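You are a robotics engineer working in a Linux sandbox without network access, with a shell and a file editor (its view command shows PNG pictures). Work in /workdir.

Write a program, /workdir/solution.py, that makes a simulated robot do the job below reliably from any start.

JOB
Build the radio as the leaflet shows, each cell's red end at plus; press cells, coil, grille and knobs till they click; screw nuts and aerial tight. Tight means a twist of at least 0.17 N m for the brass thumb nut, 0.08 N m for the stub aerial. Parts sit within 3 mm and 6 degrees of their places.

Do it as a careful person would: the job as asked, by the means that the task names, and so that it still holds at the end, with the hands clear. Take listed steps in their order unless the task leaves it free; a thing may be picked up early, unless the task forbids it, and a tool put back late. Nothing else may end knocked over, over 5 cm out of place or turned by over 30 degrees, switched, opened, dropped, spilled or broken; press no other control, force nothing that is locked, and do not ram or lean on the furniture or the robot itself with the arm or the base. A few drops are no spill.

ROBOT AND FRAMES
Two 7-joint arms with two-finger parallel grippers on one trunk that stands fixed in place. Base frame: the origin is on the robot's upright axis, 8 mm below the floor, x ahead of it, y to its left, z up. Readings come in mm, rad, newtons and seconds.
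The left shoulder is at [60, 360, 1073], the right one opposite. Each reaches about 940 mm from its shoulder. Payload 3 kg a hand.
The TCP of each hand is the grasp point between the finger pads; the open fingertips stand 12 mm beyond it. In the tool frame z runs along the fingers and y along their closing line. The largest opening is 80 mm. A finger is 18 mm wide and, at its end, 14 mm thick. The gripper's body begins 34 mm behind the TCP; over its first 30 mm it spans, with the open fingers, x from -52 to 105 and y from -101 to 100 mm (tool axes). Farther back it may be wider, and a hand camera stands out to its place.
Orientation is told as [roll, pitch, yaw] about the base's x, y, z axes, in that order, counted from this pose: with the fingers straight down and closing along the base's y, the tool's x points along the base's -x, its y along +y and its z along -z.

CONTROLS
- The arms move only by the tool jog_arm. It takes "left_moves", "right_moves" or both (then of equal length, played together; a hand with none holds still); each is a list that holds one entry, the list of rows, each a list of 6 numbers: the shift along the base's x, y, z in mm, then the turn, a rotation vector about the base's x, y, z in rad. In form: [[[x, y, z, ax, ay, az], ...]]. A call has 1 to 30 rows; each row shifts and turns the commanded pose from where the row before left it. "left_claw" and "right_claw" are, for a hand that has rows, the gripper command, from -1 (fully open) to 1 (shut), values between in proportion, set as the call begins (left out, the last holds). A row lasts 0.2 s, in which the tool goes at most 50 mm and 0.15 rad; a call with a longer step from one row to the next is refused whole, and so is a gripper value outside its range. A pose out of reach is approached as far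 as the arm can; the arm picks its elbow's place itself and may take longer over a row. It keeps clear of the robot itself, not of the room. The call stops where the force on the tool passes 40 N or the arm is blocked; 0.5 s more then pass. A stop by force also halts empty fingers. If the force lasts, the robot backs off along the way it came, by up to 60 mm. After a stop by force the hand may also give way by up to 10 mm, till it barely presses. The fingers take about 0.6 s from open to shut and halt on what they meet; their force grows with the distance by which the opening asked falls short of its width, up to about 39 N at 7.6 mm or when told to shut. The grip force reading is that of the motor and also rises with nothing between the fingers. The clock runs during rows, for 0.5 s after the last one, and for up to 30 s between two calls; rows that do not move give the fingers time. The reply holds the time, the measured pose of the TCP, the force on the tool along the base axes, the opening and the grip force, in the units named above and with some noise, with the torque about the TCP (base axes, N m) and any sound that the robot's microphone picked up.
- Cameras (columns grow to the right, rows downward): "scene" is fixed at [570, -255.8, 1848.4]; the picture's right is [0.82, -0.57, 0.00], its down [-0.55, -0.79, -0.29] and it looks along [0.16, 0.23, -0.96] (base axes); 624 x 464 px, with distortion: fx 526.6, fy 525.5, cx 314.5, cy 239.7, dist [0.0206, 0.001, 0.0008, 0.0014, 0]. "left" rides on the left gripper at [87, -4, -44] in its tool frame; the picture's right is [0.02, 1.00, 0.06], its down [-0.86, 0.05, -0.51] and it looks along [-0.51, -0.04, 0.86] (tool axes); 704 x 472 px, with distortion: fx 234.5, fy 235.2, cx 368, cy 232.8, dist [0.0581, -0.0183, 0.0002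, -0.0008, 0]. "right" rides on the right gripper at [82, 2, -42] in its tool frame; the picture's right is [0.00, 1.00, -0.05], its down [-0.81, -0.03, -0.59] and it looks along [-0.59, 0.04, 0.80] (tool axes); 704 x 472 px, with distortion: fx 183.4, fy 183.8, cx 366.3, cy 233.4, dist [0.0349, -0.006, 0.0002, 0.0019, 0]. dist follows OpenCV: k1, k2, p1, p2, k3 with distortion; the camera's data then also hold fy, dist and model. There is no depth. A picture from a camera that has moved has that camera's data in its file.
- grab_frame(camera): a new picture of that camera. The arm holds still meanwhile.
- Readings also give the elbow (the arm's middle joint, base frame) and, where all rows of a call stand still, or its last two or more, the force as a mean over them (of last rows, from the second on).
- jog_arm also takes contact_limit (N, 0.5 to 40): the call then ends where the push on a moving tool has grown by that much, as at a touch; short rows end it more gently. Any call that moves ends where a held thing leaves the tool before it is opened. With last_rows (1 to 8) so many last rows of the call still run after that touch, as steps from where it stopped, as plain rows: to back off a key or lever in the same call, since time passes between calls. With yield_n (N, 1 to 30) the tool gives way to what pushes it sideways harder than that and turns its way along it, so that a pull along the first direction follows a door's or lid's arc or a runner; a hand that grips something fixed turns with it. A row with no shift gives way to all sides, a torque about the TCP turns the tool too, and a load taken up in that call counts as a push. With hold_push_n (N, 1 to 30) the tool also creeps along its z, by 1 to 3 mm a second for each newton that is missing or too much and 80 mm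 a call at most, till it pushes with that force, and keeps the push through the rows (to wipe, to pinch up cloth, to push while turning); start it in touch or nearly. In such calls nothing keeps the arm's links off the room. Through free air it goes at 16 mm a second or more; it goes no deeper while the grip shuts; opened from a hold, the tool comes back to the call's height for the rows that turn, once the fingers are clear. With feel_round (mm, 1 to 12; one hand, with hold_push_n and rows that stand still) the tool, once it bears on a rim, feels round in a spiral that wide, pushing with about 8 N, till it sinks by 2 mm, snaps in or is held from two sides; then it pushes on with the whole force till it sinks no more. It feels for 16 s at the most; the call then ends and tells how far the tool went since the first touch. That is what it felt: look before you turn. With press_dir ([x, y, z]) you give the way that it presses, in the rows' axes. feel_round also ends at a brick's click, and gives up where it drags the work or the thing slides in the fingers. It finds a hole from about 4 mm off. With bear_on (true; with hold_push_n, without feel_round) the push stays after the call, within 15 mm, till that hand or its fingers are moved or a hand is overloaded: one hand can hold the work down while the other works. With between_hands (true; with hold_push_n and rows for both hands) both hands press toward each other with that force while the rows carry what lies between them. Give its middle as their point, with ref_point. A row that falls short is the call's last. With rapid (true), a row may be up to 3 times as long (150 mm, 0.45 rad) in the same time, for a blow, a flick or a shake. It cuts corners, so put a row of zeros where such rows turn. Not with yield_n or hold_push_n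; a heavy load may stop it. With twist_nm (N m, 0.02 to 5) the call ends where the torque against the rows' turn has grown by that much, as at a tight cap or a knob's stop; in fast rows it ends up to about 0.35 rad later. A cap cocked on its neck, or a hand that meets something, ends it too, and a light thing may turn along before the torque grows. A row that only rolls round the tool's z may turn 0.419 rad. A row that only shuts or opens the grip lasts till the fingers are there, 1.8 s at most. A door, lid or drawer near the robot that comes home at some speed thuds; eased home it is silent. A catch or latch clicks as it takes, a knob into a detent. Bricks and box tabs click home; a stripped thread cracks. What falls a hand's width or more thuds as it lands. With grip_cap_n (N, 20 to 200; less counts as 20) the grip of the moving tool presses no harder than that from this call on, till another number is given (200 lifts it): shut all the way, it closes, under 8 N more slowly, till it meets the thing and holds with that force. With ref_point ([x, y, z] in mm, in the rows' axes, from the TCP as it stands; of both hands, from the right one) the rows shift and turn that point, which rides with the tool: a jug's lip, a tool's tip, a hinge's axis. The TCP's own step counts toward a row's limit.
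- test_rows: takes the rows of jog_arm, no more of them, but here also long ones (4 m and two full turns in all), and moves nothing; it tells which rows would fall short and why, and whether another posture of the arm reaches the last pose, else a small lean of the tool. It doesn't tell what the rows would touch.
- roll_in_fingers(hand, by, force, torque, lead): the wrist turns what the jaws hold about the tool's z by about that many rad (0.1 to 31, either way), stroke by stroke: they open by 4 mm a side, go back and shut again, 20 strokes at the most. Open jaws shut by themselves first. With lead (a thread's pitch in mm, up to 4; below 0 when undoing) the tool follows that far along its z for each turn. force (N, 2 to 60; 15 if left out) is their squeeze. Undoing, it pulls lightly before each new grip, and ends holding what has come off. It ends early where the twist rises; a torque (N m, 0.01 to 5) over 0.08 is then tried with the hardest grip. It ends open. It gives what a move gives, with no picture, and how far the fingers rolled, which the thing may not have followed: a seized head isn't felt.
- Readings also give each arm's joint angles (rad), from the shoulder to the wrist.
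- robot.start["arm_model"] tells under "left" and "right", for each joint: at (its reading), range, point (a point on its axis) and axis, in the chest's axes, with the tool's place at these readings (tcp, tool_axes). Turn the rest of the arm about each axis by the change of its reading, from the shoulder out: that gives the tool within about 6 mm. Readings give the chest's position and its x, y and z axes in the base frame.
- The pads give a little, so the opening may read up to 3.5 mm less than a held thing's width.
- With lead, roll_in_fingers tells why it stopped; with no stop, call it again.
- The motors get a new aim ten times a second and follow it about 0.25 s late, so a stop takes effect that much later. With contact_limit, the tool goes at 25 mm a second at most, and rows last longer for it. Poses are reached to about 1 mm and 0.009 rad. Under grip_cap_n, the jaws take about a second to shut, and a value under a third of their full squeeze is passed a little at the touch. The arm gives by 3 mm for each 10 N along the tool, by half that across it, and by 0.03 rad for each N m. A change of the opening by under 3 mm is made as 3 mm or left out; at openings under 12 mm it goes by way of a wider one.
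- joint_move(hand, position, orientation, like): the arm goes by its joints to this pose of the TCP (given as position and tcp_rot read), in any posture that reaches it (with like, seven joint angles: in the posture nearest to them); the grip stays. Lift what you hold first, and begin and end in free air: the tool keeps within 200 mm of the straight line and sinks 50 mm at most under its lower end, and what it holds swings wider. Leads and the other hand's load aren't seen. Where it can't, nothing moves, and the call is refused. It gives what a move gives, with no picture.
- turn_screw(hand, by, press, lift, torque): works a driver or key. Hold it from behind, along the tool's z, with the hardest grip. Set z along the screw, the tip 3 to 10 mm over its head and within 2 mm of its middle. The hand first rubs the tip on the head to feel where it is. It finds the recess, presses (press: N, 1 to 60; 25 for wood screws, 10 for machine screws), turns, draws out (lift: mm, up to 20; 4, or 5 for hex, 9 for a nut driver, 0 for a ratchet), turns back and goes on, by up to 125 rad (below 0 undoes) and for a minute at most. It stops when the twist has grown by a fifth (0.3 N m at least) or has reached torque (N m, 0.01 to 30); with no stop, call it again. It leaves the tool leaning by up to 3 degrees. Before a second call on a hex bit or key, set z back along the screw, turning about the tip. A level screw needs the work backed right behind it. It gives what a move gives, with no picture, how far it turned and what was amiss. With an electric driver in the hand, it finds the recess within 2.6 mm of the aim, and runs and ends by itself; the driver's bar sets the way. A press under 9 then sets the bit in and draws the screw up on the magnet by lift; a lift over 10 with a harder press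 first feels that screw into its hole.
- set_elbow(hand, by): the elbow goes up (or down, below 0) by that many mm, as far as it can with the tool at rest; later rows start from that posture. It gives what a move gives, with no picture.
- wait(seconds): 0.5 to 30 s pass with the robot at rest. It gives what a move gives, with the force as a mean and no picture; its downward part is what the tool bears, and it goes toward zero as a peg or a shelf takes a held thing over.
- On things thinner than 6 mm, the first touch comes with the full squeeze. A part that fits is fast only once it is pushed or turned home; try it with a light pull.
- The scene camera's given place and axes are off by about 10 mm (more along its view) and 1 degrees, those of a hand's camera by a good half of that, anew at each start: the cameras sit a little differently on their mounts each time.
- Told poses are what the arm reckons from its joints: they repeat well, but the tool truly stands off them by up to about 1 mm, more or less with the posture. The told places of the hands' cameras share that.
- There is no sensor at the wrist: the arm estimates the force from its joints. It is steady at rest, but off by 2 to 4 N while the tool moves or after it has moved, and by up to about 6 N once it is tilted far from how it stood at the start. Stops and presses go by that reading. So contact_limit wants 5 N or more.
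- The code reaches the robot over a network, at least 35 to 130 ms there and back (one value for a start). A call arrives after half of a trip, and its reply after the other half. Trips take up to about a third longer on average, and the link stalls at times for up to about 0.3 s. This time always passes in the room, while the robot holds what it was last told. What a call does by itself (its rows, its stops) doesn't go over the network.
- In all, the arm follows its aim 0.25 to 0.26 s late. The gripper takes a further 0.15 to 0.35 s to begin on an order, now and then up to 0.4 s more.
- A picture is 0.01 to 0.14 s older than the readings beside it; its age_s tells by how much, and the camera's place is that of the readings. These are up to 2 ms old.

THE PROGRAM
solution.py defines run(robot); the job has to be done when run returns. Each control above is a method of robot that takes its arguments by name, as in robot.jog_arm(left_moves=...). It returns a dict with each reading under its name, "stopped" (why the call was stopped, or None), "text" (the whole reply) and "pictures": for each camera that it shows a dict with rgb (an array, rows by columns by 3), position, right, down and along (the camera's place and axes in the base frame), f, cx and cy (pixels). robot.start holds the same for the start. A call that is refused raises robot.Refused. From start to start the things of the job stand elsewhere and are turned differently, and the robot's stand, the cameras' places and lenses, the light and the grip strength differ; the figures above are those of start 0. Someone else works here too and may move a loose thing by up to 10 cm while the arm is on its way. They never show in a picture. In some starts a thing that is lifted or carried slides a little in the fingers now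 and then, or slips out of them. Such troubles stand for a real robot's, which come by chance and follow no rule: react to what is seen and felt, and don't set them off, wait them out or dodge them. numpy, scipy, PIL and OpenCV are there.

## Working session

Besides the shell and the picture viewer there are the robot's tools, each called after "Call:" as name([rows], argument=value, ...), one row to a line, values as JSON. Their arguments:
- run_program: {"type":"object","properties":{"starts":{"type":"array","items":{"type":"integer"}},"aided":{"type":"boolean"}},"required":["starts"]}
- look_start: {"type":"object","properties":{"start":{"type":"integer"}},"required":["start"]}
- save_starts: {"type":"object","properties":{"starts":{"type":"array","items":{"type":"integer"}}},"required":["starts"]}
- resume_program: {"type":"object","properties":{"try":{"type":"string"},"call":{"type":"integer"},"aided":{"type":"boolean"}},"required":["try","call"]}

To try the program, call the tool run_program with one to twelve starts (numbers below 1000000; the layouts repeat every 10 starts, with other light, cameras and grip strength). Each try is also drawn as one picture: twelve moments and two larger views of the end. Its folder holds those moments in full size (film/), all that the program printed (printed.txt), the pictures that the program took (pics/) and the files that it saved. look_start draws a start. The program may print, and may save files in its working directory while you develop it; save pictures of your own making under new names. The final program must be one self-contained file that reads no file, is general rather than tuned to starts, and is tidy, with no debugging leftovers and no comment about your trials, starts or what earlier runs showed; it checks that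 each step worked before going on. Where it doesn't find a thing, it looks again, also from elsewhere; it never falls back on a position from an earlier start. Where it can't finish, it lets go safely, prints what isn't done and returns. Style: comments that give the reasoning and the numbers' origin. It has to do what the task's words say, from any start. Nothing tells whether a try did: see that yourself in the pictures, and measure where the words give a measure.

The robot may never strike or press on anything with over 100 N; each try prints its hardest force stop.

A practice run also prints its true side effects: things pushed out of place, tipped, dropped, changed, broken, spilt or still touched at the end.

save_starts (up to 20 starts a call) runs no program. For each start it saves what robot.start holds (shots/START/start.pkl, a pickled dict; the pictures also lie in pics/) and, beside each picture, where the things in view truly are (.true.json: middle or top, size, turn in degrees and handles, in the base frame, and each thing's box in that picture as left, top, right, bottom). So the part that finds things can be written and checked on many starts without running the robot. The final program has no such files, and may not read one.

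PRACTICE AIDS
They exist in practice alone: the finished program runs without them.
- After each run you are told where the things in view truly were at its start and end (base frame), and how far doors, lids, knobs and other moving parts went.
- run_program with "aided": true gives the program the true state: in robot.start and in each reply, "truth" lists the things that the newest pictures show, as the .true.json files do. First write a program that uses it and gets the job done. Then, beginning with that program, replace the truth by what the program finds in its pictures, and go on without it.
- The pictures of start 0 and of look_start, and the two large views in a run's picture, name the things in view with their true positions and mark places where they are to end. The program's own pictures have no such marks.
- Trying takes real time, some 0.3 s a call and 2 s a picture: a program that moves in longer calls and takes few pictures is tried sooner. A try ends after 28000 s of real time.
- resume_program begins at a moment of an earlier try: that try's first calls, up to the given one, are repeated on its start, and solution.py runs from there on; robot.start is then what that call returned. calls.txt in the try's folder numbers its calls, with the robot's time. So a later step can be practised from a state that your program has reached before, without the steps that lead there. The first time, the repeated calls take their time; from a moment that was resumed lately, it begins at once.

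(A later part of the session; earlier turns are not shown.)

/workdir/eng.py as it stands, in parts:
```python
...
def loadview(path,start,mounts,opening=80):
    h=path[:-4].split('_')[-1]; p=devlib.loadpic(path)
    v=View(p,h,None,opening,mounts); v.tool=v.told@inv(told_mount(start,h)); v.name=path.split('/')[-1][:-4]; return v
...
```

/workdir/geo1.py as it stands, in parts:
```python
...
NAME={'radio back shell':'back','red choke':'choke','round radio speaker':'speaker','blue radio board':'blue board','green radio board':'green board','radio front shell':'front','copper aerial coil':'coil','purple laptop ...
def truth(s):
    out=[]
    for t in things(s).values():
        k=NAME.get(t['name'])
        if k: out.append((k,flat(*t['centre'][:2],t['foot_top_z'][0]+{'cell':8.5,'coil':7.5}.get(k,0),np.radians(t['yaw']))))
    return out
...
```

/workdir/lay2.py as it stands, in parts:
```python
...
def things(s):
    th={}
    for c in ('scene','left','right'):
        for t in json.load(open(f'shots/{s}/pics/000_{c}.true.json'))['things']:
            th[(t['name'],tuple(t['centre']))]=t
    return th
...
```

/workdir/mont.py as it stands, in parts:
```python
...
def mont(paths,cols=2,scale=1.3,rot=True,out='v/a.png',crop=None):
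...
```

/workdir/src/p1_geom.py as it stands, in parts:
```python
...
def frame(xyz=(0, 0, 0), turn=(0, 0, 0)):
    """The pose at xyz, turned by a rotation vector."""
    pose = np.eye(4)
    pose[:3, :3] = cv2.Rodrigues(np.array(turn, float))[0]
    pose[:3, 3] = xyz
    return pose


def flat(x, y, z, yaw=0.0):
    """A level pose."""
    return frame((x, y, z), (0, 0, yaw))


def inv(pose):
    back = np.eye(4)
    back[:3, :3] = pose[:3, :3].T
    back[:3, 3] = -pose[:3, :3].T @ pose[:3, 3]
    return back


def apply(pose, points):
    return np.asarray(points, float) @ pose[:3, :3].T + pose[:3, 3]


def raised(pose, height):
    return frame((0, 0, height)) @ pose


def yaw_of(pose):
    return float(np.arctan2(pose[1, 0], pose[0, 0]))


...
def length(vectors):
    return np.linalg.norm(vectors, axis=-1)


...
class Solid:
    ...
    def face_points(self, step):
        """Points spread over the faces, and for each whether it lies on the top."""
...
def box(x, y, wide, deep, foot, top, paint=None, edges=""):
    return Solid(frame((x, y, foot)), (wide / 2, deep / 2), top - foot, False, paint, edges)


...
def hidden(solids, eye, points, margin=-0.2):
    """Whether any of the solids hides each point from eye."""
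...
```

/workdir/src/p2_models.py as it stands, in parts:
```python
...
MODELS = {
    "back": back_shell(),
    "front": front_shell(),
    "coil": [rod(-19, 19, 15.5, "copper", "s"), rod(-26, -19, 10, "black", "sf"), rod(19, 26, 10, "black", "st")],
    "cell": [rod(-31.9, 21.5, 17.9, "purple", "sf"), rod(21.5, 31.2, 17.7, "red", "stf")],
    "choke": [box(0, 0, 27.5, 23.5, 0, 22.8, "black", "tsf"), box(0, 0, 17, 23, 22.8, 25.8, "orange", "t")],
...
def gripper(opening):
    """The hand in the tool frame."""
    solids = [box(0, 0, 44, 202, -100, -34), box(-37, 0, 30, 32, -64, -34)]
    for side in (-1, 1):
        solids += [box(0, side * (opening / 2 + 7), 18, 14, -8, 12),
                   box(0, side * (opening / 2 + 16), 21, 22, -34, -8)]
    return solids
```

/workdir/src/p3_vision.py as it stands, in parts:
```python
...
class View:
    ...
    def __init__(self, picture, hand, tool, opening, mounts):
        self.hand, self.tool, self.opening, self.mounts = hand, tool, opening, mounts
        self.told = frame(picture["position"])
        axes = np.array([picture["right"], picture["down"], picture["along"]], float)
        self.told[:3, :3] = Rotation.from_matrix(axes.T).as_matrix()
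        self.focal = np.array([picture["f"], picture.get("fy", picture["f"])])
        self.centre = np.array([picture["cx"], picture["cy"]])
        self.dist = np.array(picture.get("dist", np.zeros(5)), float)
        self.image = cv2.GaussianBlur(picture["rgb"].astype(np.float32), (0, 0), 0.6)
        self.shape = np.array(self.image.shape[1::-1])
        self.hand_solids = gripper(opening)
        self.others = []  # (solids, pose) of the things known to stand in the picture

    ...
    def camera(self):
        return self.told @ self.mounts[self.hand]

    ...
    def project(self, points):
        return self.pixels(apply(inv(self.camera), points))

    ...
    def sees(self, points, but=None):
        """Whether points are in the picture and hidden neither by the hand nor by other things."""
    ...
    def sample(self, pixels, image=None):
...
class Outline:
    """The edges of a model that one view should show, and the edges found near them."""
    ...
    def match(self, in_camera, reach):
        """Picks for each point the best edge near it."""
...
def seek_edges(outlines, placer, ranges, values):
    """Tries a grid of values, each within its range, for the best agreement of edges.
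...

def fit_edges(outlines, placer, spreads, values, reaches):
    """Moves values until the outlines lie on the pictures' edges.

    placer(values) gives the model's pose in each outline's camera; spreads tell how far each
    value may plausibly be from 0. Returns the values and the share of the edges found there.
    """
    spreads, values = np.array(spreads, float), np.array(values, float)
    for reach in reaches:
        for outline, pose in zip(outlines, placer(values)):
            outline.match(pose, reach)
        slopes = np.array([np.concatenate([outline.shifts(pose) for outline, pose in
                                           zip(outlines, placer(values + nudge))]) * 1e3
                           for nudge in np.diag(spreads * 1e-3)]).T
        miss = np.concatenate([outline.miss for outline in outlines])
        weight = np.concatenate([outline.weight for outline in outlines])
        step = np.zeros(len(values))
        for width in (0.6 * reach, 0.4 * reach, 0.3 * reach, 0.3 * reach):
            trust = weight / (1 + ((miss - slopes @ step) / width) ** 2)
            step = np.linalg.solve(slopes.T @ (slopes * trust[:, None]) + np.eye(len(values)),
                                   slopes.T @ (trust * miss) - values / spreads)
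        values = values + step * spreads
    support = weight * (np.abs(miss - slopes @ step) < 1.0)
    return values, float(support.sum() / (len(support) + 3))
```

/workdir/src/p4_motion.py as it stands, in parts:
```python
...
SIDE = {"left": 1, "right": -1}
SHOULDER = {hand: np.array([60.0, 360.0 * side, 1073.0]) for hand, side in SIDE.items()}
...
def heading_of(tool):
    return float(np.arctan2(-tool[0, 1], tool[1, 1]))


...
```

View /workdir/v/a.png

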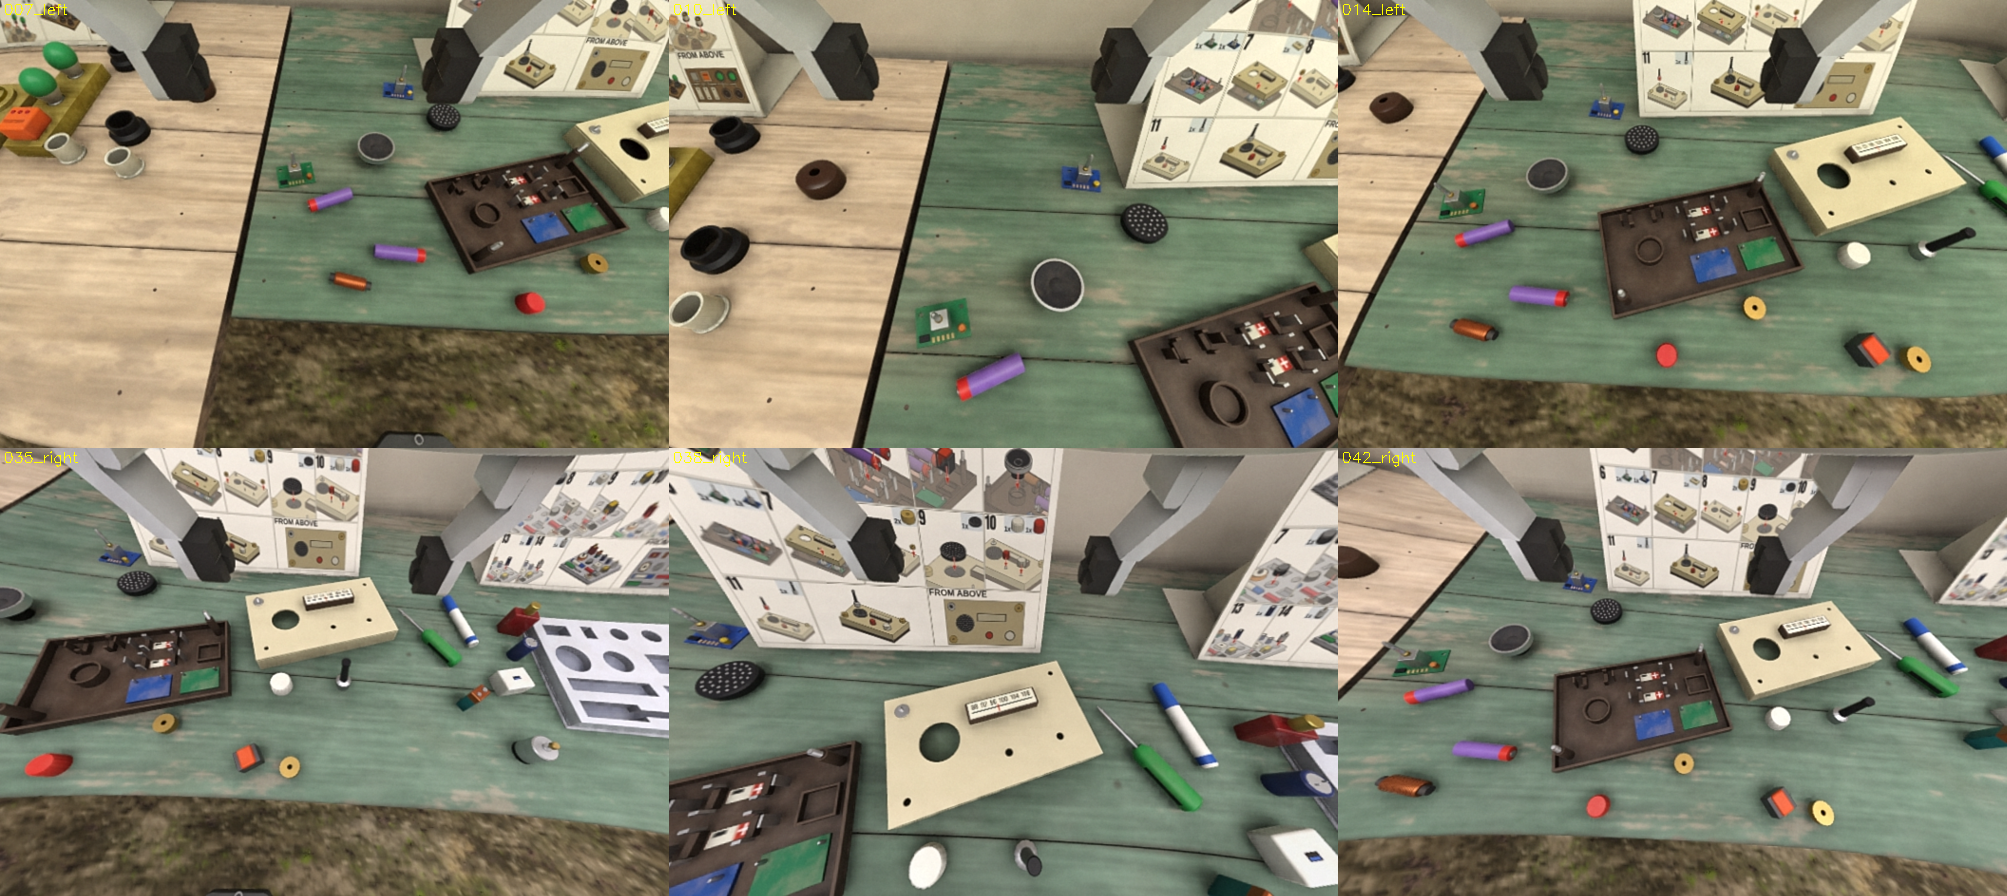

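```bash
cd /workdir && head -c 1500 runs/008_start0/printed.txt; cat > plan_view.py <<'EOF'
from geo1 import *
ims=[]
for s in range(10):
    im=np.full((330,560,3),255,np.uint8)
    P=lambda p:(int((520-p[1])*.5),int((1060-p[0])*.5))
    for h in SIDE: cv2.circle(im,P(SHOULDER[h]),int(778*.5),(200,200,255),1)
    for t in things(s).values():
        a,b=t['size'][0]/2,t['size'][1]/2
        q=apply(flat(*t['centre'][:2],0,np.radians(t['yaw'])),[(-a,-b,0),(a,-b,0),(a,b,0),(-a,b,0)])
        k=NAME.get(t['name'])
        cv2.polylines(im,[np.array([P(p) for p in q])],True,(0,0,0) if k else (0,0,255),1)
        if k: cv2.putText(im,k[:3],P(t['centre']),0,.35,(255,0,0),1)
    for x in (500,600,700,800,900): cv2.putText(im,str(x),P((x,515)),0,.3,(0,120,0),1)
    cv2.line(im,P((500,0)),P((520,0)),(0,120,0))
    cv2.putText(im,str(s),(5,15),0,.6,(0,0,0),2); ims.append(im)
mont(ims,3,1,rot=False)
EOF
python3 plan_view.py
```

```text
(0.2, 0, 0) [451.1, -468.3, 1020.5] [[451.4, -469.2, 1020.5], [451.9, -469.5, 1020.7], [451.8, -469.6, 1020.7], [451.9, -469.6, 1020.7], [451.9, -469.6, 1020.7], [452.5, -470.0, 1020.7], [452.5, -470.0, 1020.7], [453.3, -469.4, 1020.8], [453.2, -469.5, 1020.8], [453.2, -469.5, 1020.8], [453.2, -469.5, 1020.8], [454.0, -469.9, 1020.7]]
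(0, 0.2, 0) [451.1, -468.3, 1020.5] [[453.9, -469.9, 1020.6], [454.0, -469.9, 1020.6], [454.0, -469.1, 1020.5], [454.0, -469.2, 1020.5], [454.0, -469.2, 1020.5], [454.0, -469.2, 1020.5], [453.5, -467.7, 1020.6], [453.6, -467.8, 1020.6], [453.6, -467.8, 1020.6], [453.6, -467.8, 1020.6], [453.6, -467.8, 1020.6], [453.6, -467.8, 1020.6]]
(0, 0, 0.2) [451.1, -468.3, 1020.5] [[453.6, -467.8, 1020.6], [454.0, -467.3, 1021.0], [453.9, -467.4, 1020.9], [454.0, -467.4, 1020.9], [454.1, -467.3, 1022.2], [454.0, -467.3, 1022.1], [454.0, -467.3, 1022.1], [454.1, -467.3, 1022.1], [454.0, -467.3, 1022.1], [453.9, -467.4, 1023.0], [453.8, -467.4, 1022.9], [453.9, -467.4, 1022.9]]
```

View /workdir/v/a.png

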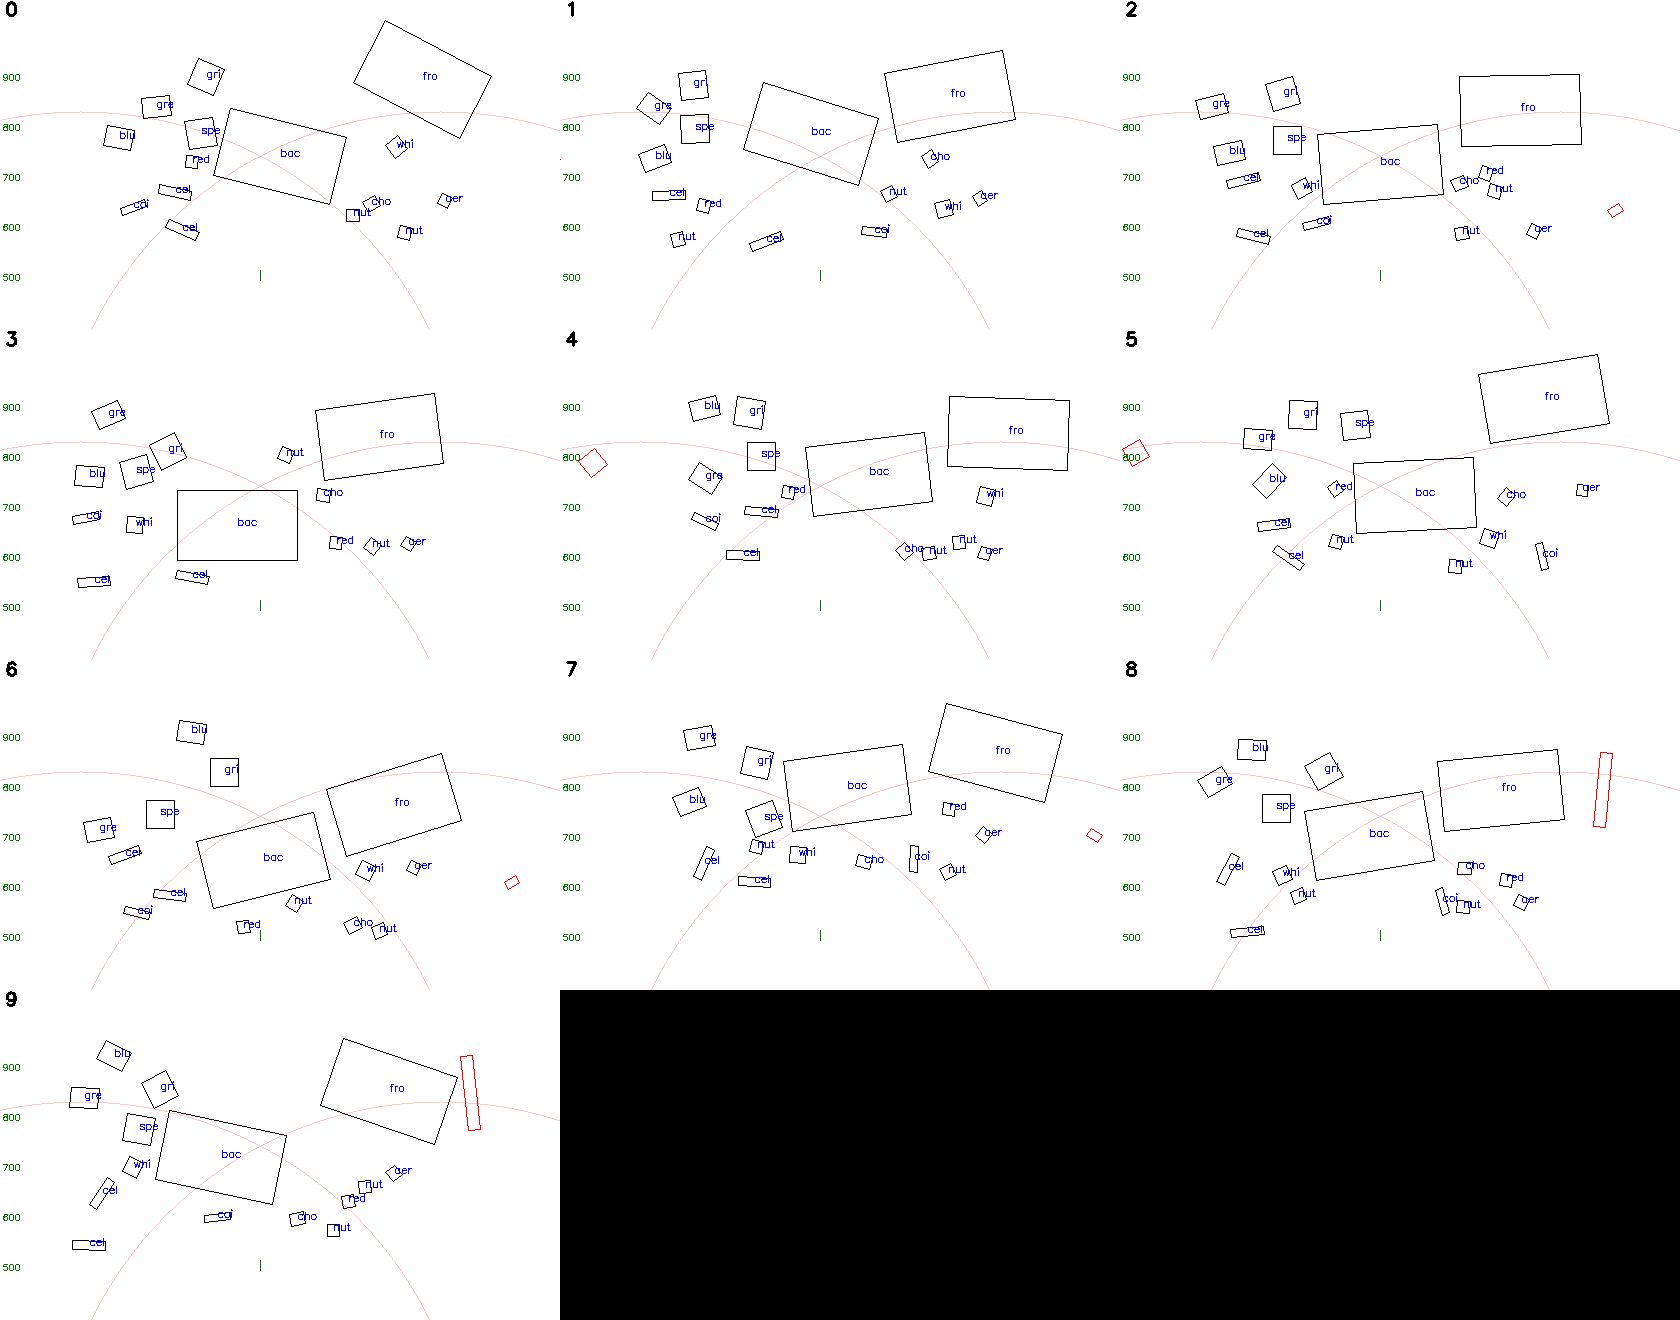

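```bash
cd /workdir && python3 - <<'EOF'
import re
s=open('src/p3_vision.py').read()
a=s.index('def fit_edges')
s=s[:a]+'''def solve_edges(outlines, placer, spreads, values, widths):
    """One step of robust least squares toward the edges that the outlines have matched.

    placer(values) gives the model's pose in each outline's camera; spreads tell how far each
    value may plausibly be from 0. Returns the values and the share of the edges found there.
    """
    def shifts(at):
        return np.concatenate([outline.shifts(pose) for outline, pose in zip(outlines, placer(at))])

    spreads, now = np.array(spreads, float), shifts(values)
    slopes = np.array([(shifts(values + nudge) - now) * 1e3 for nudge in np.diag(spreads * 1e-3)]).T
    miss = np.concatenate([outline.miss for outline in outlines]) - now
    weight = np.concatenate([outline.weight for outline in outlines])
    step = np.zeros(len(values))
    for width in widths:
        trust = weight / (1 + ((miss - slopes @ step) / width) ** 2)
        step = np.linalg.solve(slopes.T @ (slopes * trust[:, None]) + np.eye(len(values)),
                               slopes.T @ (trust * miss) - values / spreads)
    support = weight * (np.abs(miss - slopes @ step) < 1.0)
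    return values + step * spreads, float(support.sum() / (len(support) + 3))


def fit_edges(outlines, placer, spreads, values, reaches):
    """Moves values until the outlines lie on the pictures' edges, looking ever less far."""
    values, support = np.array(values, float), 0.0
    for reach in reaches:
        for outline, pose in zip(outlines, placer(values)):
            outline.match(pose, reach)
        values, support = solve_edges(outlines, placer, spreads, values, np.array([0.6, 0.4, 0.3, 0.3]) * reach)
    return values, support


def moved(pose, values):
    """The pose shifted along its own axes, then turned about its z and, with 6 values, tipped."""
    return pose @ frame(values[:3], (*(values[4:6] if len(values) > 4 else (0, 0)), values[3]))


def fit_model(views, solids, pose, ranges, spreads, key=None):
    """The pose near this one at which the model agrees best with the views, and its support.

    ranges (x, y, z, yaw) tell how far to search; spreads are those of solve_edges.
    """
    values, support = np.zeros(len(spreads)), 0.0
    for stage, reaches in enumerate(((3, 2), (2, 1.5, 1.5))):
        outlines = [Outline(view, solids, moved(pose, values), key) for view in views]
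        outlines = [outline for outline in outlines if len(outline.points) > 8]
        if not outlines:
            return pose, 0.0
        cameras = [inv(outline.view.camera) for outline in outlines]

        def placer(at):
            return [camera @ moved(pose, at) for camera in cameras]

        if stage == 0 and np.any(ranges):
            values = seek_edges(outlines, placer, np.r_[ranges, np.zeros(len(values) - 4)], values)
        values, support = fit_edges(outlines, placer, spreads, values, reaches)
    return moved(pose, values), support


def calibrate(views, shell):
    """Finds how one hand's camera truly sits, from views of the back shell from all round.

    Returns the camera's correction, the shell's pose as that arm reckons it, and the support.
    """
    solids, outlines = MODELS["back"], []
    for view in views:
        # A camera sits up to 7 mm off, so at first each view gets a pose of the shell of its own.
        pose, support = fit_model([view], solids, shell, (11, 11, 9, 0.03), (9, 9, 9, 0.05, 0.003, 0.003))
        if support > 0.3:
            outlines.append(Outline(view, solids, pose))
            outlines[-1].match(inv(view.camera) @ pose, 1.5)
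    if len(outlines) < 3:
        return np.eye(4), shell, 0.0

    def placer(at):
        return [inv(outline.view.camera @ frame(at[4:7], at[7:])) @ moved(shell, at[:4]) for outline in outlines]

    spreads, values = (20, 20, 20, 0.1, 4, 4, 4, 0.01, 0.01, 0.01), np.zeros(10)
    for widths in ((20, 10, 5), (4, 2, 1)):
        values, _ = solve_edges(outlines, placer, spreads, values, widths)
    outlines = [Outline(view, solids, moved(shell, values[:4])) for view in views]
    outlines = [outline for outline in outlines if len(outline.points) > 8]
    values, support = fit_edges(outlines, placer, spreads, values, (3, 2, 1.5, 1.5))
    return frame(values[4:7], values[7:]), moved(shell, values[:4]), support
'''
open('src/p3_vision.py','w').write(s)
s=open('src/p2_models.py').read()
s=s.replace('box(-37, 0, 30, 32, -64, -34)','box(-37, 0, 33, 32, -84, -44)')
open('src/p2_models.py','w').write(s)
EOF
cat > cal1.py <<'EOF'
from geo1 import *; import time,pickle
STARTS=[0,1,2,3,4,5,6,7,8,9,11,17]
def load(s,mounts):
    V=[loadview(p,s,mounts) for p in sorted(glob.glob(f'runs/008_start{s}/pics/*.png'))[4:]]
    return {h:[v for v in V if v.hand==h] for h in SIDE}
if __name__=='__main__':
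  out={}
  for s in STARTS:
    mounts={h:np.eye(4) for h in SIDE}; V=load(s,mounts); T=truth(s); S=[p for k,p in T if k=='back'][0]
    for h in SIDE:
        t=time.time(); m,P,sup=calibrate(V[h][2:],S@flat(2,-2,3,.01)); mounts[h]=m
        per=[fit_model([v],MODELS['back'],P,(0,0,0,0),(2,2,2,.02)) for v in V[h][2:]]
        print(s,h[0],'f%d'%V[h][0].focal[0],np.round(m[:3,3],1),np.round(Rotation.from_matrix(m[:3,:3]).as_rotvec()*1e3),np.round(P[:3,3]-S[:3,3],1),'%.2f'%np.degrees(yaw_of(P)-yaw_of(S)),'sup %.2f'%sup,' '.join('%.1f'%length(p[:3,3]-P[:3,3]) for p,_ in per),'%.1fs'%(time.time()-t))
        out[s,h]=(m,P)
  pickle.dump(out,open('cal008.pkl','wb'))
EOF
python3 cal1.py
```

```text
0 l f234 [-4.1 -5.6 -2.1] [-8. -5.  2.] [-1.2  0.6  1.2] 0.50 sup 0.82 0.6 0.7 0.1 0.1 0.3 0.7s
0 r f183 [ 2.2  4.7 -9.3] [-4. 17.  1.] [-1.1  0.5  1.5] 0.65 sup 0.83 0.8 0.3 0.2 0.3 0.3 0.6s
1 l f187 [ 1.1  6.6 -8.1] [2. 5. 1.] [-1.  -0.6  1.8] 0.19 sup 0.82 0.8 0.1 0.3 0.3 0.4 0.5s
1 r f221 [2.  3.1 2.1] [ -2.   6. -10.] [-1.3  1.8  5.1] 0.45 sup 0.81 0.1 0.2 0.1 0.1 0.1 0.5s
2 l f205 [ 0.5  2.4 -0. ] [-3.  6. -5.] [0.6 0.5 1. ] 0.49 sup 0.79 0.6 0.1 0.1 0.3 0.2 0.6s
2 r f232 [ 2.5 -1.6 -6.3] [-8. -4.  5.] [ 0.4 -0.4  0.7] 0.52 sup 0.84 0.3 0.2 0.4 0.1 0.2 0.7s
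3 l f217 [-1.5 -2.7 -0.7] [ -6. -10.   6.] [0.  1.2 0.2] -0.42 sup 0.83 0.5 0.1 0.1 0.2 0.1 0.7s
3 r f212 [-3.1  5.3  1.2] [ 4.  7. -5.] [-0.5  0.3  1.6] -0.33 sup 0.82 0.2 0.0 0.1 0.1 0.1 0.6s
4 l f215 [5.  0.1 2. ] [-4. 11. 14.] [ 0.5 -0.4  0.9] 0.02 sup 0.86 0.9 0.1 0.2 0.2 0.2 0.6s
4 r f207 [ 0.1  0.  -0.3] [3. 5. 3.] [ 2.2 -3.2 -3.5] -0.23 sup 0.84 0.1 0.0 0.0 0.0 0.0 0.4s
5 l f246 [-5.1 -2.4 -9.8] [-0.  7. -1.] [-0.7  1.   0.1] -0.44 sup 0.82 0.9 0.2 0.2 0.1 0.3 0.8s
5 r f250 [5.5 2.9 5.3] [ 1. -5. -5.] [-0.3  0.6  0.7] -0.41 sup 0.82 0.4 0.3 0.1 0.2 0.1 0.7s
6 l f261 [-3.1 -1.4 -4.1] [ 2. -0.  1.] [ 0.4 -0.4  0.8] -0.42 sup 0.84 0.5 0.3 0.1 0.1 0.3 0.9s
6 r f233 [-4.4  6.3 -0.8] [-10.  -3.  -0.] [-0.8  1.2  1.5] -0.13 sup 0.86 0.3 0.1 0.1 0.1 0.2 0.7s
7 l f291 [-0.1  3.5  5.5] [-20.  -8.  11.] [-0.2 -0.4  1.4] 0.30 sup 0.82 0.4 0.4 0.2 0.0 0.4 1.0s
7 r f230 [-0.1  0.1 -0.1] [ -5. -14.  -5.] [-2.7  0.3  4.7] 0.11 sup 0.80 0.2 0.2 0.1 0.1 0.1 0.5s
8 l f225 [ 0.5 -0.3  4.5] [-13.  -9.   1.] [0.4 1.3 0.5] 0.42 sup 0.77 0.6 0.3 0.2 0.3 0.3 0.7s
8 r f213 [2.7 1.8 6.4] [-5.  0. -7.] [ 0.1 -0.2  0.6] 0.49 sup 0.83 0.3 0.2 0.2 0.1 0.3 0.7s
9 l f238 [ 0.2  1.9 -3.5] [ 8.  4. -8.] [0.4 0.3 0.8] -0.03 sup 0.81 0.5 0.2 0.2 0.3 0.1 0.7s
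9 r f206 [-0.7  8.5  1.9] [-3.  8. -2.] [ 0.4 -1.4  1.4] 0.06 sup 0.82 1.3 0.5 0.2 0.2 0.3 0.6s
11 l f186 [-2.9  1.7  3. ] [-3. -2.  2.] [-0.4 -0.5  0.9] 0.34 sup 0.85 0.4 0.2 0.1 0.1 0.2 0.6s
11 r f204 [ 4.6 -0.9  1.6] [-11.  -9.   6.] [ 2.4 -0.6 -1.1] 0.08 sup 0.76 0.2 0.2 0.1 0.1 0.1 0.5s
17 l f233 [ -1.    2.2 -14.3] [ 4. -6. 10.] [0.2 0.5 3.1] -0.14 sup 0.70 2.1 0.3 0.2 0.5 1.4 0.6s
17 r f172 [-0.4  0.2 -0.4] [15. 15.  8.] [-0.1  7.1 -7.8] -0.08 sup 0.59 0.0 0.1 0.1 0.1 0.2 0.4s
```

```bash
cd /workdir && cat > t.py <<'EOF'
from cal1 import *
for s in (4,17,2):
    mounts={h:np.eye(4) for h in SIDE}; V=load(s,mounts)
    for h in SIDE:
        print(s,h,[ (v.name[:3],*np.round(v.tool[:3,3]).astype(int).tolist(),round(heading_of(v.tool),2)) for v in V[h]])
EOF
python3 t.py; cat runs/008_start4/printed.txt | head; awk '{printf "%s:%s:%s ", $1,$2,substr($4,1,1)}' runs/008_start4/calls.txt
```

```text
4 left [('007', 570, 280, 1000, 0.0), ('010', 770, 270, 980, 0.0), ('014', 620, 39, 1000, 0.0), ('017', 721, -66, 844, -0.57), ('021', 721, -66, 863, 0.73), ('025', 720, -66, 863, -1.87), ('028', 762, -97, 863, 3.01)]
4 right [('033', 570, -279, 1000, 0.0), ('037', 770, -270, 980, 0.0), ('040', 760, -255, 981, 0.0), ('043', 760, -255, 981, 0.0), ('046', 760, -255, 981, 0.0), ('050', 760, -255, 981, 0.0), ('053', 760, -255, 981, 0.0)]
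17 left [('007', 570, 279, 1000, 0.0), ('010', 770, 269, 980, -0.0), ('014', 620, 39, 1000, 0.0), ('017', 752, -26, 842, -0.51), ('021', 746, -24, 862, 0.79), ('025', 747, -25, 862, -1.81), ('028', 794, -56, 862, 3.07)]
17 right [('033', 569, -280, 1000, 0.0), ('037', 769, -270, 980, 0.0), ('040', 742, -229, 984, 0.0), ('043', 742, -229, 984, 0.0), ('047', 742, -229, 984, 0.0), ('050', 742, -229, 984, 0.0), ('053', 742, -229, 984, 0.0)]
2 left [('007', 569, 280, 1000, 0.0), ('011', 769, 270, 980, -0.0), ('014', 620, 40, 1001, 0.0), ('018', 678, 27, 847, -0.5), ('022', 731, -1, 867, 0.81), ('026', 731, -1, 866, -1.79), ('029', 722, -1, 867, 3.09)]
2 right [('036', 570, -280, 1000, -0.0), ('039', 769, -269, 980, 0.0), ('043', 621, -40, 1000, -0.0), ('046', 678, -29, 848, 0.49), ('050', 732, -1, 867, -0.81), ('054', 732, -1, 867, 1.79), ('057', 722, -1, 866, -3.09)]
1:0.1:g 2:2.4:j 3:4.7:j 4:7.2:j 5:8.7:j 6:8.8:g 7:10.3:j 8:11.1:j 9:11.1:g 10:13.1:j 11:13.8:j 12:13.9:g 13:16.2:j 14:17.0:j 15:17.0:g 16:20.4:j 17:21.2:j 18:21.2:g 19:25.6:j 20:26.3:j 21:26.4:g 22:29.4:j 23:30.1:j 24:30.1:g 25:32.2:j 26:33.9:j 27:34.7:j 28:34.7:g 29:37.0:j 30:38.6:j 31:38.6:g 32:39.4:j 33:40.1:j 34:40.2:g 35:40.9:j 36:41.7:j 37:41.7:g 38:42.5:j 39:43.2:j 40:43.3:g 41:44.0:j 42:44.8:j 43:44.8:g 44:45.6:j 45:46.3:j 46:46.4:g 47:49.9:j 
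```

```bash
cd /workdir && cat > cal1.py <<'EOF'
from geo1 import *; import time,pickle
STARTS=[0,1,2,3,4,5,6,7,8,9,11,17]
def load(s,mounts):
    V=[loadview(p,s,mounts) for p in sorted(glob.glob(f'runs/008_start{s}/pics/*.png'))[4:]]
    return {h:[v for v in V if v.hand==h] for h in SIDE}
if __name__=='__main__':
  out={}
  for s in STARTS:
    mounts={h:np.eye(4) for h in SIDE}; V=load(s,mounts); T=truth(s); S=[p for k,p in T if k=='back'][0]
    for h in SIDE:
        if h=='right' and s in (1,4,7,11,17): 
            P=out[s,'left'][1]; m=np.eye(4); out[s,h]=(None,P); continue
        P=S@flat(2,-2,3,.01)
        for it in range(2):
          t=time.time(); m,P,sup=calibrate(V[h][2:],P); mounts[h]=m=mounts[h]@m
        per=[fit_model([v],MODELS['back'],P,(0,0,0,0),(2,2,2,.02)) for v in V[h][2:]]
        print(s,h[0],'f%d'%V[h][0].focal[0],np.round(m[:3,3],1),np.round(Rotation.from_matrix(m[:3,:3]).as_rotvec()*1e3),np.round(P[:3,3]-S[:3,3],1),'%.2f'%np.degrees(yaw_of(P)-yaw_of(S)),'sup %.2f'%sup,' '.join('%.1f'%length(p[:3,3]-P[:3,3]) for p,_ in per),'%.1fs'%(time.time()-t))
        out[s,h]=(m,P)
  pickle.dump(out,open('cal008.pkl','wb'))
EOF
python3 cal1.py
```

```text
0 l f234 [-4.1 -5.5 -2.1] [-8. -5.  2.] [-1.2  0.6  1.2] 0.50 sup 0.82 0.6 0.7 0.1 0.1 0.3 0.6s
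0 r f183 [ 2.1  4.8 -9.3] [-4. 17.  1.] [-1.1  0.5  1.5] 0.65 sup 0.83 0.8 0.3 0.2 0.3 0.3 0.5s
1 l f187 [ 1.   6.6 -8.2] [2. 5. 1.] [-1.  -0.5  1.8] 0.21 sup 0.82 0.7 0.1 0.3 0.3 0.4 0.5s
2 l f205 [ 0.5  2.4 -0.1] [-3.  6. -5.] [0.6 0.5 1. ] 0.51 sup 0.79 0.6 0.1 0.1 0.4 0.2 0.5s
2 r f232 [ 2.5 -1.6 -6.3] [-8. -4.  5.] [ 0.4 -0.4  0.7] 0.51 sup 0.84 0.3 0.2 0.4 0.1 0.2 0.5s
3 l f217 [-1.5 -2.7 -0.7] [ -6. -10.   6.] [0.  1.2 0.2] -0.42 sup 0.83 0.5 0.1 0.1 0.2 0.1 0.5s
3 r f212 [-3.1  5.3  1.2] [ 4.  7. -5.] [-0.5  0.3  1.6] -0.32 sup 0.82 0.2 0.0 0.1 0.0 0.1 0.5s
4 l f215 [5.1 0.1 2. ] [-4. 11. 14.] [ 0.5 -0.4  0.9] 0.02 sup 0.86 0.9 0.1 0.2 0.2 0.2 0.5s
5 l f246 [-5.1 -2.4 -9.8] [-0.  7. -1.] [-0.7  1.   0.1] -0.44 sup 0.82 0.9 0.2 0.1 0.1 0.3 0.6s
5 r f250 [5.5 2.9 5.3] [ 1. -5. -6.] [-0.3  0.6  0.7] -0.40 sup 0.82 0.4 0.3 0.1 0.2 0.1 0.6s
6 l f261 [-3.1 -1.4 -4.1] [2. 0. 1.] [ 0.4 -0.4  0.8] -0.42 sup 0.84 0.5 0.3 0.1 0.1 0.3 0.6s
6 r f233 [-4.4  6.3 -0.8] [-10.  -3.   0.] [-0.8  1.2  1.5] -0.13 sup 0.86 0.3 0.1 0.1 0.1 0.2 0.5s
7 l f291 [-0.1  3.6  5.4] [-20.  -8.  11.] [-0.2 -0.4  1.4] 0.30 sup 0.82 0.4 0.4 0.2 0.0 0.4 0.9s
8 l f225 [ 0.6 -0.4  4.5] [-13.  -9.   1.] [0.4 1.3 0.5] 0.40 sup 0.77 0.6 0.3 0.2 0.3 0.3 0.6s
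8 r f213 [2.7 1.8 6.4] [-5.  0. -6.] [ 0.1 -0.2  0.6] 0.49 sup 0.82 0.3 0.2 0.2 0.1 0.3 0.5s
9 l f238 [ 0.2  1.9 -3.5] [ 8.  4. -8.] [0.4 0.3 0.8] -0.02 sup 0.81 0.5 0.2 0.2 0.4 0.1 0.6s
9 r f206 [-0.7  8.5  1.9] [-3.  9. -2.] [ 0.4 -1.4  1.4] 0.07 sup 0.82 1.3 0.5 0.2 0.2 0.3 0.5s
11 l f186 [-2.9  1.7  3. ] [-3. -2.  2.] [-0.4 -0.5  0.9] 0.33 sup 0.85 0.4 0.2 0.1 0.1 0.2 0.4s
17 l f233 [ -2.6  -0.4 -12.2] [ 3. -1.  3.] [ 0.2 -0.4  0.2] 0.42 sup 0.85 1.0 0.2 0.2 0.2 0.1 0.5s
```

```bash
cd /workdir && cat > col1.py <<'EOF'
from cal1 import *
C=pickle.load(open('cal008.pkl','rb'))
import collections
rows=collections.defaultdict(list); DZ=collections.defaultdict(list); fitted={}
for s in STARTS:
    mounts={h:C[s,h][0] if C[s,h][0] is not None else np.eye(4) for h in SIDE}; V=load(s,mounts); T=truth(s)
    z=C[s,'left'][1][2,3]; z0=T[0][1][2,3]
    VV=V['left']+(V['right'] if C[s,'right'][0] is not None else [])
    T2=[]
    for v in VV: v.others=[(i,MODELS[k],p) for i,(k,p) in enumerate(T)]
    for i,(k,p) in enumerate(T):
        near=sorted([v for v in VV if v.sees(apply(p,[(0,0,15)]),i)[0]],key=lambda v:length(v.camera[:3,3]-p[:3,3]))[:5]
        if not near: T2.append((k,p)); continue
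        P,sup=fit_model(near,MODELS[k],raised(p,z-z0),(2,2,0,0),(3,3,3,.05),i); T2.append((k,P)); DZ[k].append((P[2,3]-p[2,3],sup,length(P[:2,3]-p[:2,3])))
    fitted[s]=T2
    for h in SIDE:
        vs=[v for v in VV if v.hand==h]
        if not vs: continue
        loc=collections.defaultdict(list)
        for v in vs:
            g=np.array([(x,y,z) for x in range(570,930,6) for y in range(-380,380,6)],float); g=g[v.sees(g)]
            loc['table'].append(v.sample(v.project(g)))
            for i,(k,p) in enumerate(T2):
                eye=apply(inv(p),v.camera[:3,3])
                if length(eye)>420: continue
                for so in MODELS[k]:
                    pts,top=so.face_points(2.5); ok=~hidden(MODELS[k],eye,pts); ok[ok]=v.sees(apply(p,pts[ok]),i)
                    for t in (0,1):
                        m=ok&(top==t)
                        if m.any() and so.paint[t]: loc[k+':'+so.paint[t]+':'+'st'[t]].append(v.sample(v.project(apply(p,pts[m]))))
        tab=np.median(np.vstack(loc['table']),0); print(s,h[0],tab.round(),[np.median(a,0)[1].round() for a in loc['table'] if len(a)])
        for k,a in loc.items(): rows[k].append((s,h,tab,np.vstack(a)))
pickle.dump((dict(rows),fitted),open('col008.pkl','wb'))
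for k,a in DZ.items(): a=np.array(a); print(k,'dz %.2f+-%.2f'%(np.median(a[:,0]),a[:,0].std()),'sup %.2f min %.2f'%(a[:,1].mean(),a[:,1].min()),'dxy max %.1f'%a[:,2].max())
EOF
python3 col1.py | sed 's/np.float32//g'
```

```text
0 l [86. 96. 78.] [(99.0), (98.0), (95.0), (98.0), (100.0), (92.0), (92.0)]
0 r [ 90. 105.  84.] [(109.0), (101.0), (104.0), (109.0), (97.0), (104.0), (106.0)]
1 l [71. 90. 77.] [(100.0), (90.0), (96.0), (83.0), (84.0), (82.0), (88.0)]
2 l [ 98. 107.  85.] [(107.0), (98.0), (110.0), (106.0), (103.0), (115.0), (109.0)]
2 r [82. 94. 70.] [(89.0), (100.0), (87.0), (106.0), (101.0), (91.0), (106.0)]
3 l [ 96. 135. 109.] [(143.0), (130.0), (137.0), (138.0), (124.0), (141.0), (132.0)]
3 r [ 99. 131. 120.] [(130.0), (136.0), (138.0), (132.0), (124.0), (126.0), (127.0)]
4 l [ 96. 113.  90.] [(121.0), (110.0), (113.0), (108.0), (107.0), (109.0), (115.0)]
5 l [126. 159. 130.] [(173.0), (147.0), (180.0), (163.0), (150.0), (146.0), (151.0)]
5 r [113. 135. 120.] [(143.0), (121.0), (131.0), (139.0), (124.0), (141.0), (148.0)]
6 l [107. 124.  98.] [(124.0), (126.0), (126.0), (137.0), (130.0), (119.0), (115.0)]
6 r [109. 123. 107.] [(130.0), (122.0), (129.0), (131.0), (120.0), (118.0), (115.0)]
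7 l [ 84. 115.  97.] [(119.0), (105.0), (119.0), (116.0), (108.0), (116.0), (115.0)]
8 l [ 94. 110. 103.] [(123.0), (103.0), (114.0), (104.0), (105.0), (102.0), (110.0)]
8 r [ 95. 111.  95.] [(117.0), (105.0), (117.0), (109.0), (108.0), (113.0), (108.0)]
9 l [118. 151. 125.] [(160.0), (135.0), (154.0), (159.0), (137.0), (144.0), (163.0)]
9 r [130. 146. 136.] [(158.0), (131.0), (153.0), (151.0), (132.0), (142.0), (146.0)]
11 l [ 95. 118.  91.] [(131.0), (120.0), (107.0), (123.0), (115.0), (124.0), (118.0)]
17 l [ 97. 111.  92.] [(116.0), (109.0), (111.0), (105.0), (111.0), (110.0), (113.0)]
back dz 0.86+-0.43 sup 0.79 min 0.70 dxy max 1.2
choke dz 0.74+-0.66 sup 0.74 min 0.62 dxy max 1.6
speaker dz 0.59+-0.53 sup 0.80 min 0.62 dxy max 2.0
blue board dz 0.47+-0.61 sup 0.78 min 0.63 dxy max 1.8
green board dz 0.57+-0.49 sup 0.75 min 0.66 dxy max 1.6
front dz 1.02+-0.52 sup 0.87 min 0.79 dxy max 2.2
coil dz 0.59+-0.69 sup 0.76 min 0.64 dxy max 1.4
cell dz 0.69+-0.56 sup 0.75 min 0.56 dxy max 2.4
nut dz 0.68+-0.70 sup 0.82 min 0.65 dxy max 1.4
grille dz -0.12+-0.57 sup 0.78 min 0.64 dxy max 1.6
red knob dz 0.87+-0.73 sup 0.82 min 0.62 dxy max 1.7
white knob dz 1.00+-0.67 sup 0.71 min 0.58 dxy max 1.8
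aerial dz 0.92+-0.49 sup 0.80 min 0.74 dxy max 1.6
```

```bash
cd /workdir && cat > col2.py <<'EOF'
import pickle,numpy as np
rows,_=pickle.load(open('col008.pkl','rb'))
def feat(a,tab):
    l=np.log((a+8)/(tab+8)); return np.c_[l.mean(1),l[:,0]-l[:,1],l[:,2]-l[:,1]]
np.set_printoptions(precision=2,suppress=True,floatmode='fixed')
for k,L in sorted(rows.items(),key=lambda kv:kv[0].split(':')[1:]):
    F=[feat(a,tab) for s,h,tab,a in L if len(a)>30]
    med=np.array([np.median(f,0) for f in F]); w=np.median([(np.percentile(f,84,0)-np.percentile(f,16,0))/2 for f in F],0)
    print('%-24s'%k,len(F),np.median(med,0),'between',med.std(0),'within',w)
EOF
python3 col2.py
```

```text
table                    19 [ 0.00 -0.01 -0.00] between [0.00 0.00 0.00] within [0.14 0.05 0.02]
coil:black:s             19 [-0.52  0.20  0.03] between [0.18 0.04 0.02] within [0.43 0.16 0.08]
blue board:black:s       0 nan between nan within nan
green board:black:s      0 nan between nan within nan
grille:black:s           19 [-1.34  0.07  0.06] between [0.11 0.03 0.03] within [0.46 0.06 0.06]
choke:black:s            19 [-0.93  0.11  0.05] between [0.10 0.04 0.04] within [0.29 0.07 0.05]
speaker:black:s          19 [-1.78  0.11  0.02] between [0.22 0.04 0.04] within [0.50 0.05 0.05]
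aerial:black:s           14 [-0.96  0.10  0.07] between [0.23 0.03 0.05] within [0.56 0.09 0.06]
coil:black:t             7 [-0.78  0.11  0.06] between [0.23 0.05 0.04] within [0.46 0.06 0.04]
speaker:black:t          19 [-0.55  0.22  0.16] between [0.06 0.03 0.04] within [0.11 0.01 0.02]
blue board:black:t       3 [-0.66 -0.01  0.46] between [0.10 0.05 0.05] within [0.10 0.10 0.21]
green board:black:t      2 [-1.10 -0.07 -0.06] between [0.02 0.02 0.02] within [0.12 0.20 0.13]
grille:black:t           19 [-0.71  0.20  0.17] between [0.10 0.03 0.04] within [0.30 0.02 0.02]
choke:black:t            19 [-0.16  0.30  0.15] between [0.08 0.04 0.05] within [0.13 0.17 0.04]
nut:black:t              19 [-0.47  0.41 -0.52] between [0.15 0.05 0.07] within [0.52 0.06 0.15]
aerial:black:t           5 [-0.71  0.12  0.12] between [0.07 0.02 0.02] within [0.24 0.07 0.06]
blue board:blue:s        16 [-0.28 -0.04  0.37] between [0.15 0.08 0.07] within [0.10 0.07 0.08]
blue board:blue:t        18 [-0.32 -0.16  0.63] between [0.10 0.11 0.07] within [0.15 0.18 0.16]
back:blue pad:t          19 [-0.17 -0.10  0.63] between [0.07 0.05 0.05] within [0.14 0.16 0.10]
nut:brass:s              19 [-0.54  0.22 -0.36] between [0.09 0.04 0.07] within [0.38 0.08 0.20]
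nut:brass:t              19 [ 0.15  0.35 -0.37] between [0.14 0.04 0.06] within [0.23 0.05 0.07]
back:brown:s             19 [-1.09  0.37  0.01] between [0.08 0.04 0.04] within [0.43 0.06 0.04]
front:brown:s            9 [-0.53  0.33 -0.07] between [0.17 0.05 0.06] within [0.40 0.05 0.05]
back:brown:t             19 [-0.49  0.35  0.06] between [0.06 0.04 0.04] within [0.24 0.04 0.03]
coil:copper:s            19 [-0.47  0.60 -0.28] between [0.10 0.05 0.06] within [0.34 0.22 0.16]
green board:copper:s     8 [-0.54  0.19 -0.33] between [0.13 0.06 0.04] within [0.21 0.27 0.06]
coil:copper:t            11 [-0.68  0.53 -0.18] between [0.14 0.08 0.08] within [0.43 0.21 0.13]
green board:copper:t     0 nan between nan within nan
front:cream:s            19 [-0.07  0.23 -0.10] between [0.15 0.04 0.04] within [0.23 0.02 0.04]
front:cream:t            19 [ 0.67  0.23 -0.02] between [0.11 0.05 0.05] within [0.08 0.01 0.01]
green board:green:s      13 [-0.39 -0.19 -0.14] between [0.09 0.06 0.03] within [0.13 0.09 0.04]
green board:green:t      16 [-0.49 -0.45 -0.25] between [0.06 0.08 0.04] within [0.17 0.28 0.06]
back:green pad:t         19 [-0.20 -0.38 -0.20] between [0.08 0.04 0.04] within [0.14 0.22 0.05]
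front:hole:t             16 [-0.92  0.17 -0.04] between [0.32 0.06 0.08] within [0.90 0.13 0.06]
choke:orange:s           18 [-0.32  1.01 -0.02] between [0.12 0.11 0.14] within [0.20 0.14 0.09]
choke:orange:t           19 [ 0.06  1.04 -0.09] between [0.08 0.11 0.15] within [0.08 0.12 0.04]
cell:purple:s            19 [0.08 0.40 0.60] between [0.07 0.05 0.07] within [0.43 0.13 0.19]
cell:purple:t            4 [0.13 0.94 0.54] between [0.03 0.07 0.09] within [0.21 0.14 0.07]
cell:red:s               19 [-0.23  1.07  0.12] between [0.10 0.10 0.11] within [0.35 0.41 0.17]
red knob:red:s           19 [-0.58  1.05  0.04] between [0.10 0.11 0.11] within [0.34 0.41 0.06]
cell:red:t               19 [-0.58  0.80  0.04] between [0.09 0.13 0.07] within [0.34 0.53 0.07]
red knob:red:t           19 [-0.02  1.24  0.13] between [0.11 0.13 0.14] within [0.09 0.15 0.04]
speaker:steel:s          19 [-0.24  0.11  0.06] between [0.07 0.03 0.03] within [0.25 0.05 0.04]
blue board:steel:s       16 [-0.27  0.10  0.28] between [0.12 0.05 0.09] within [0.21 0.08 0.20]
green board:steel:s      13 [-0.31  0.03 -0.02] between [0.11 0.05 0.04] within [0.26 0.16 0.09]
speaker:steel:t          19 [-0.51  0.21  0.16] between [0.06 0.03 0.04] within [0.31 0.02 0.02]
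blue board:steel:t       16 [0.18 0.18 0.13] between [0.13 0.04 0.06] within [0.12 0.03 0.05]
green board:steel:t      13 [0.14 0.17 0.11] between [0.10 0.04 0.04] within [0.12 0.04 0.03]
white knob:white:s       19 [0.14 0.17 0.07] between [0.11 0.03 0.03] within [0.33 0.03 0.03]
white knob:white:t       19 [0.81 0.20 0.13] between [0.10 0.05 0.05] within [0.04 0.01 0.01]
blue board:yellow:s      9 [-0.32  0.21  0.12] between [0.13 0.04 0.08] within [0.25 0.11 0.29]
blue board:yellow:t      0 nan between nan within nan
numpy/_core/fromnumeric.py:3860: RuntimeWarning: Mean of empty slice.
  return _methods._mean(a, axis=axis, dtype=dtype,
numpy/_core/_methods.py:144: RuntimeWarning: invalid value encountered in scalar divide
  ret = ret.dtype.type(ret / rcount)
numpy/_core/_methods.py:222: RuntimeWarning: Degrees of freedom <= 0 for slice
  ret = _var(a, axis=axis, dtype=dtype, out=out, ddof=ddof,
numpy/_core/_methods.py:180: RuntimeWarning: invalid value encountered in divide
  arrmean = um.true_divide(arrmean, div, out=arrmean,
numpy/_core/_methods.py:214: RuntimeWarning: invalid value encountered in scalar divide
  ret = ret.dtype.type(ret / rcount)
```

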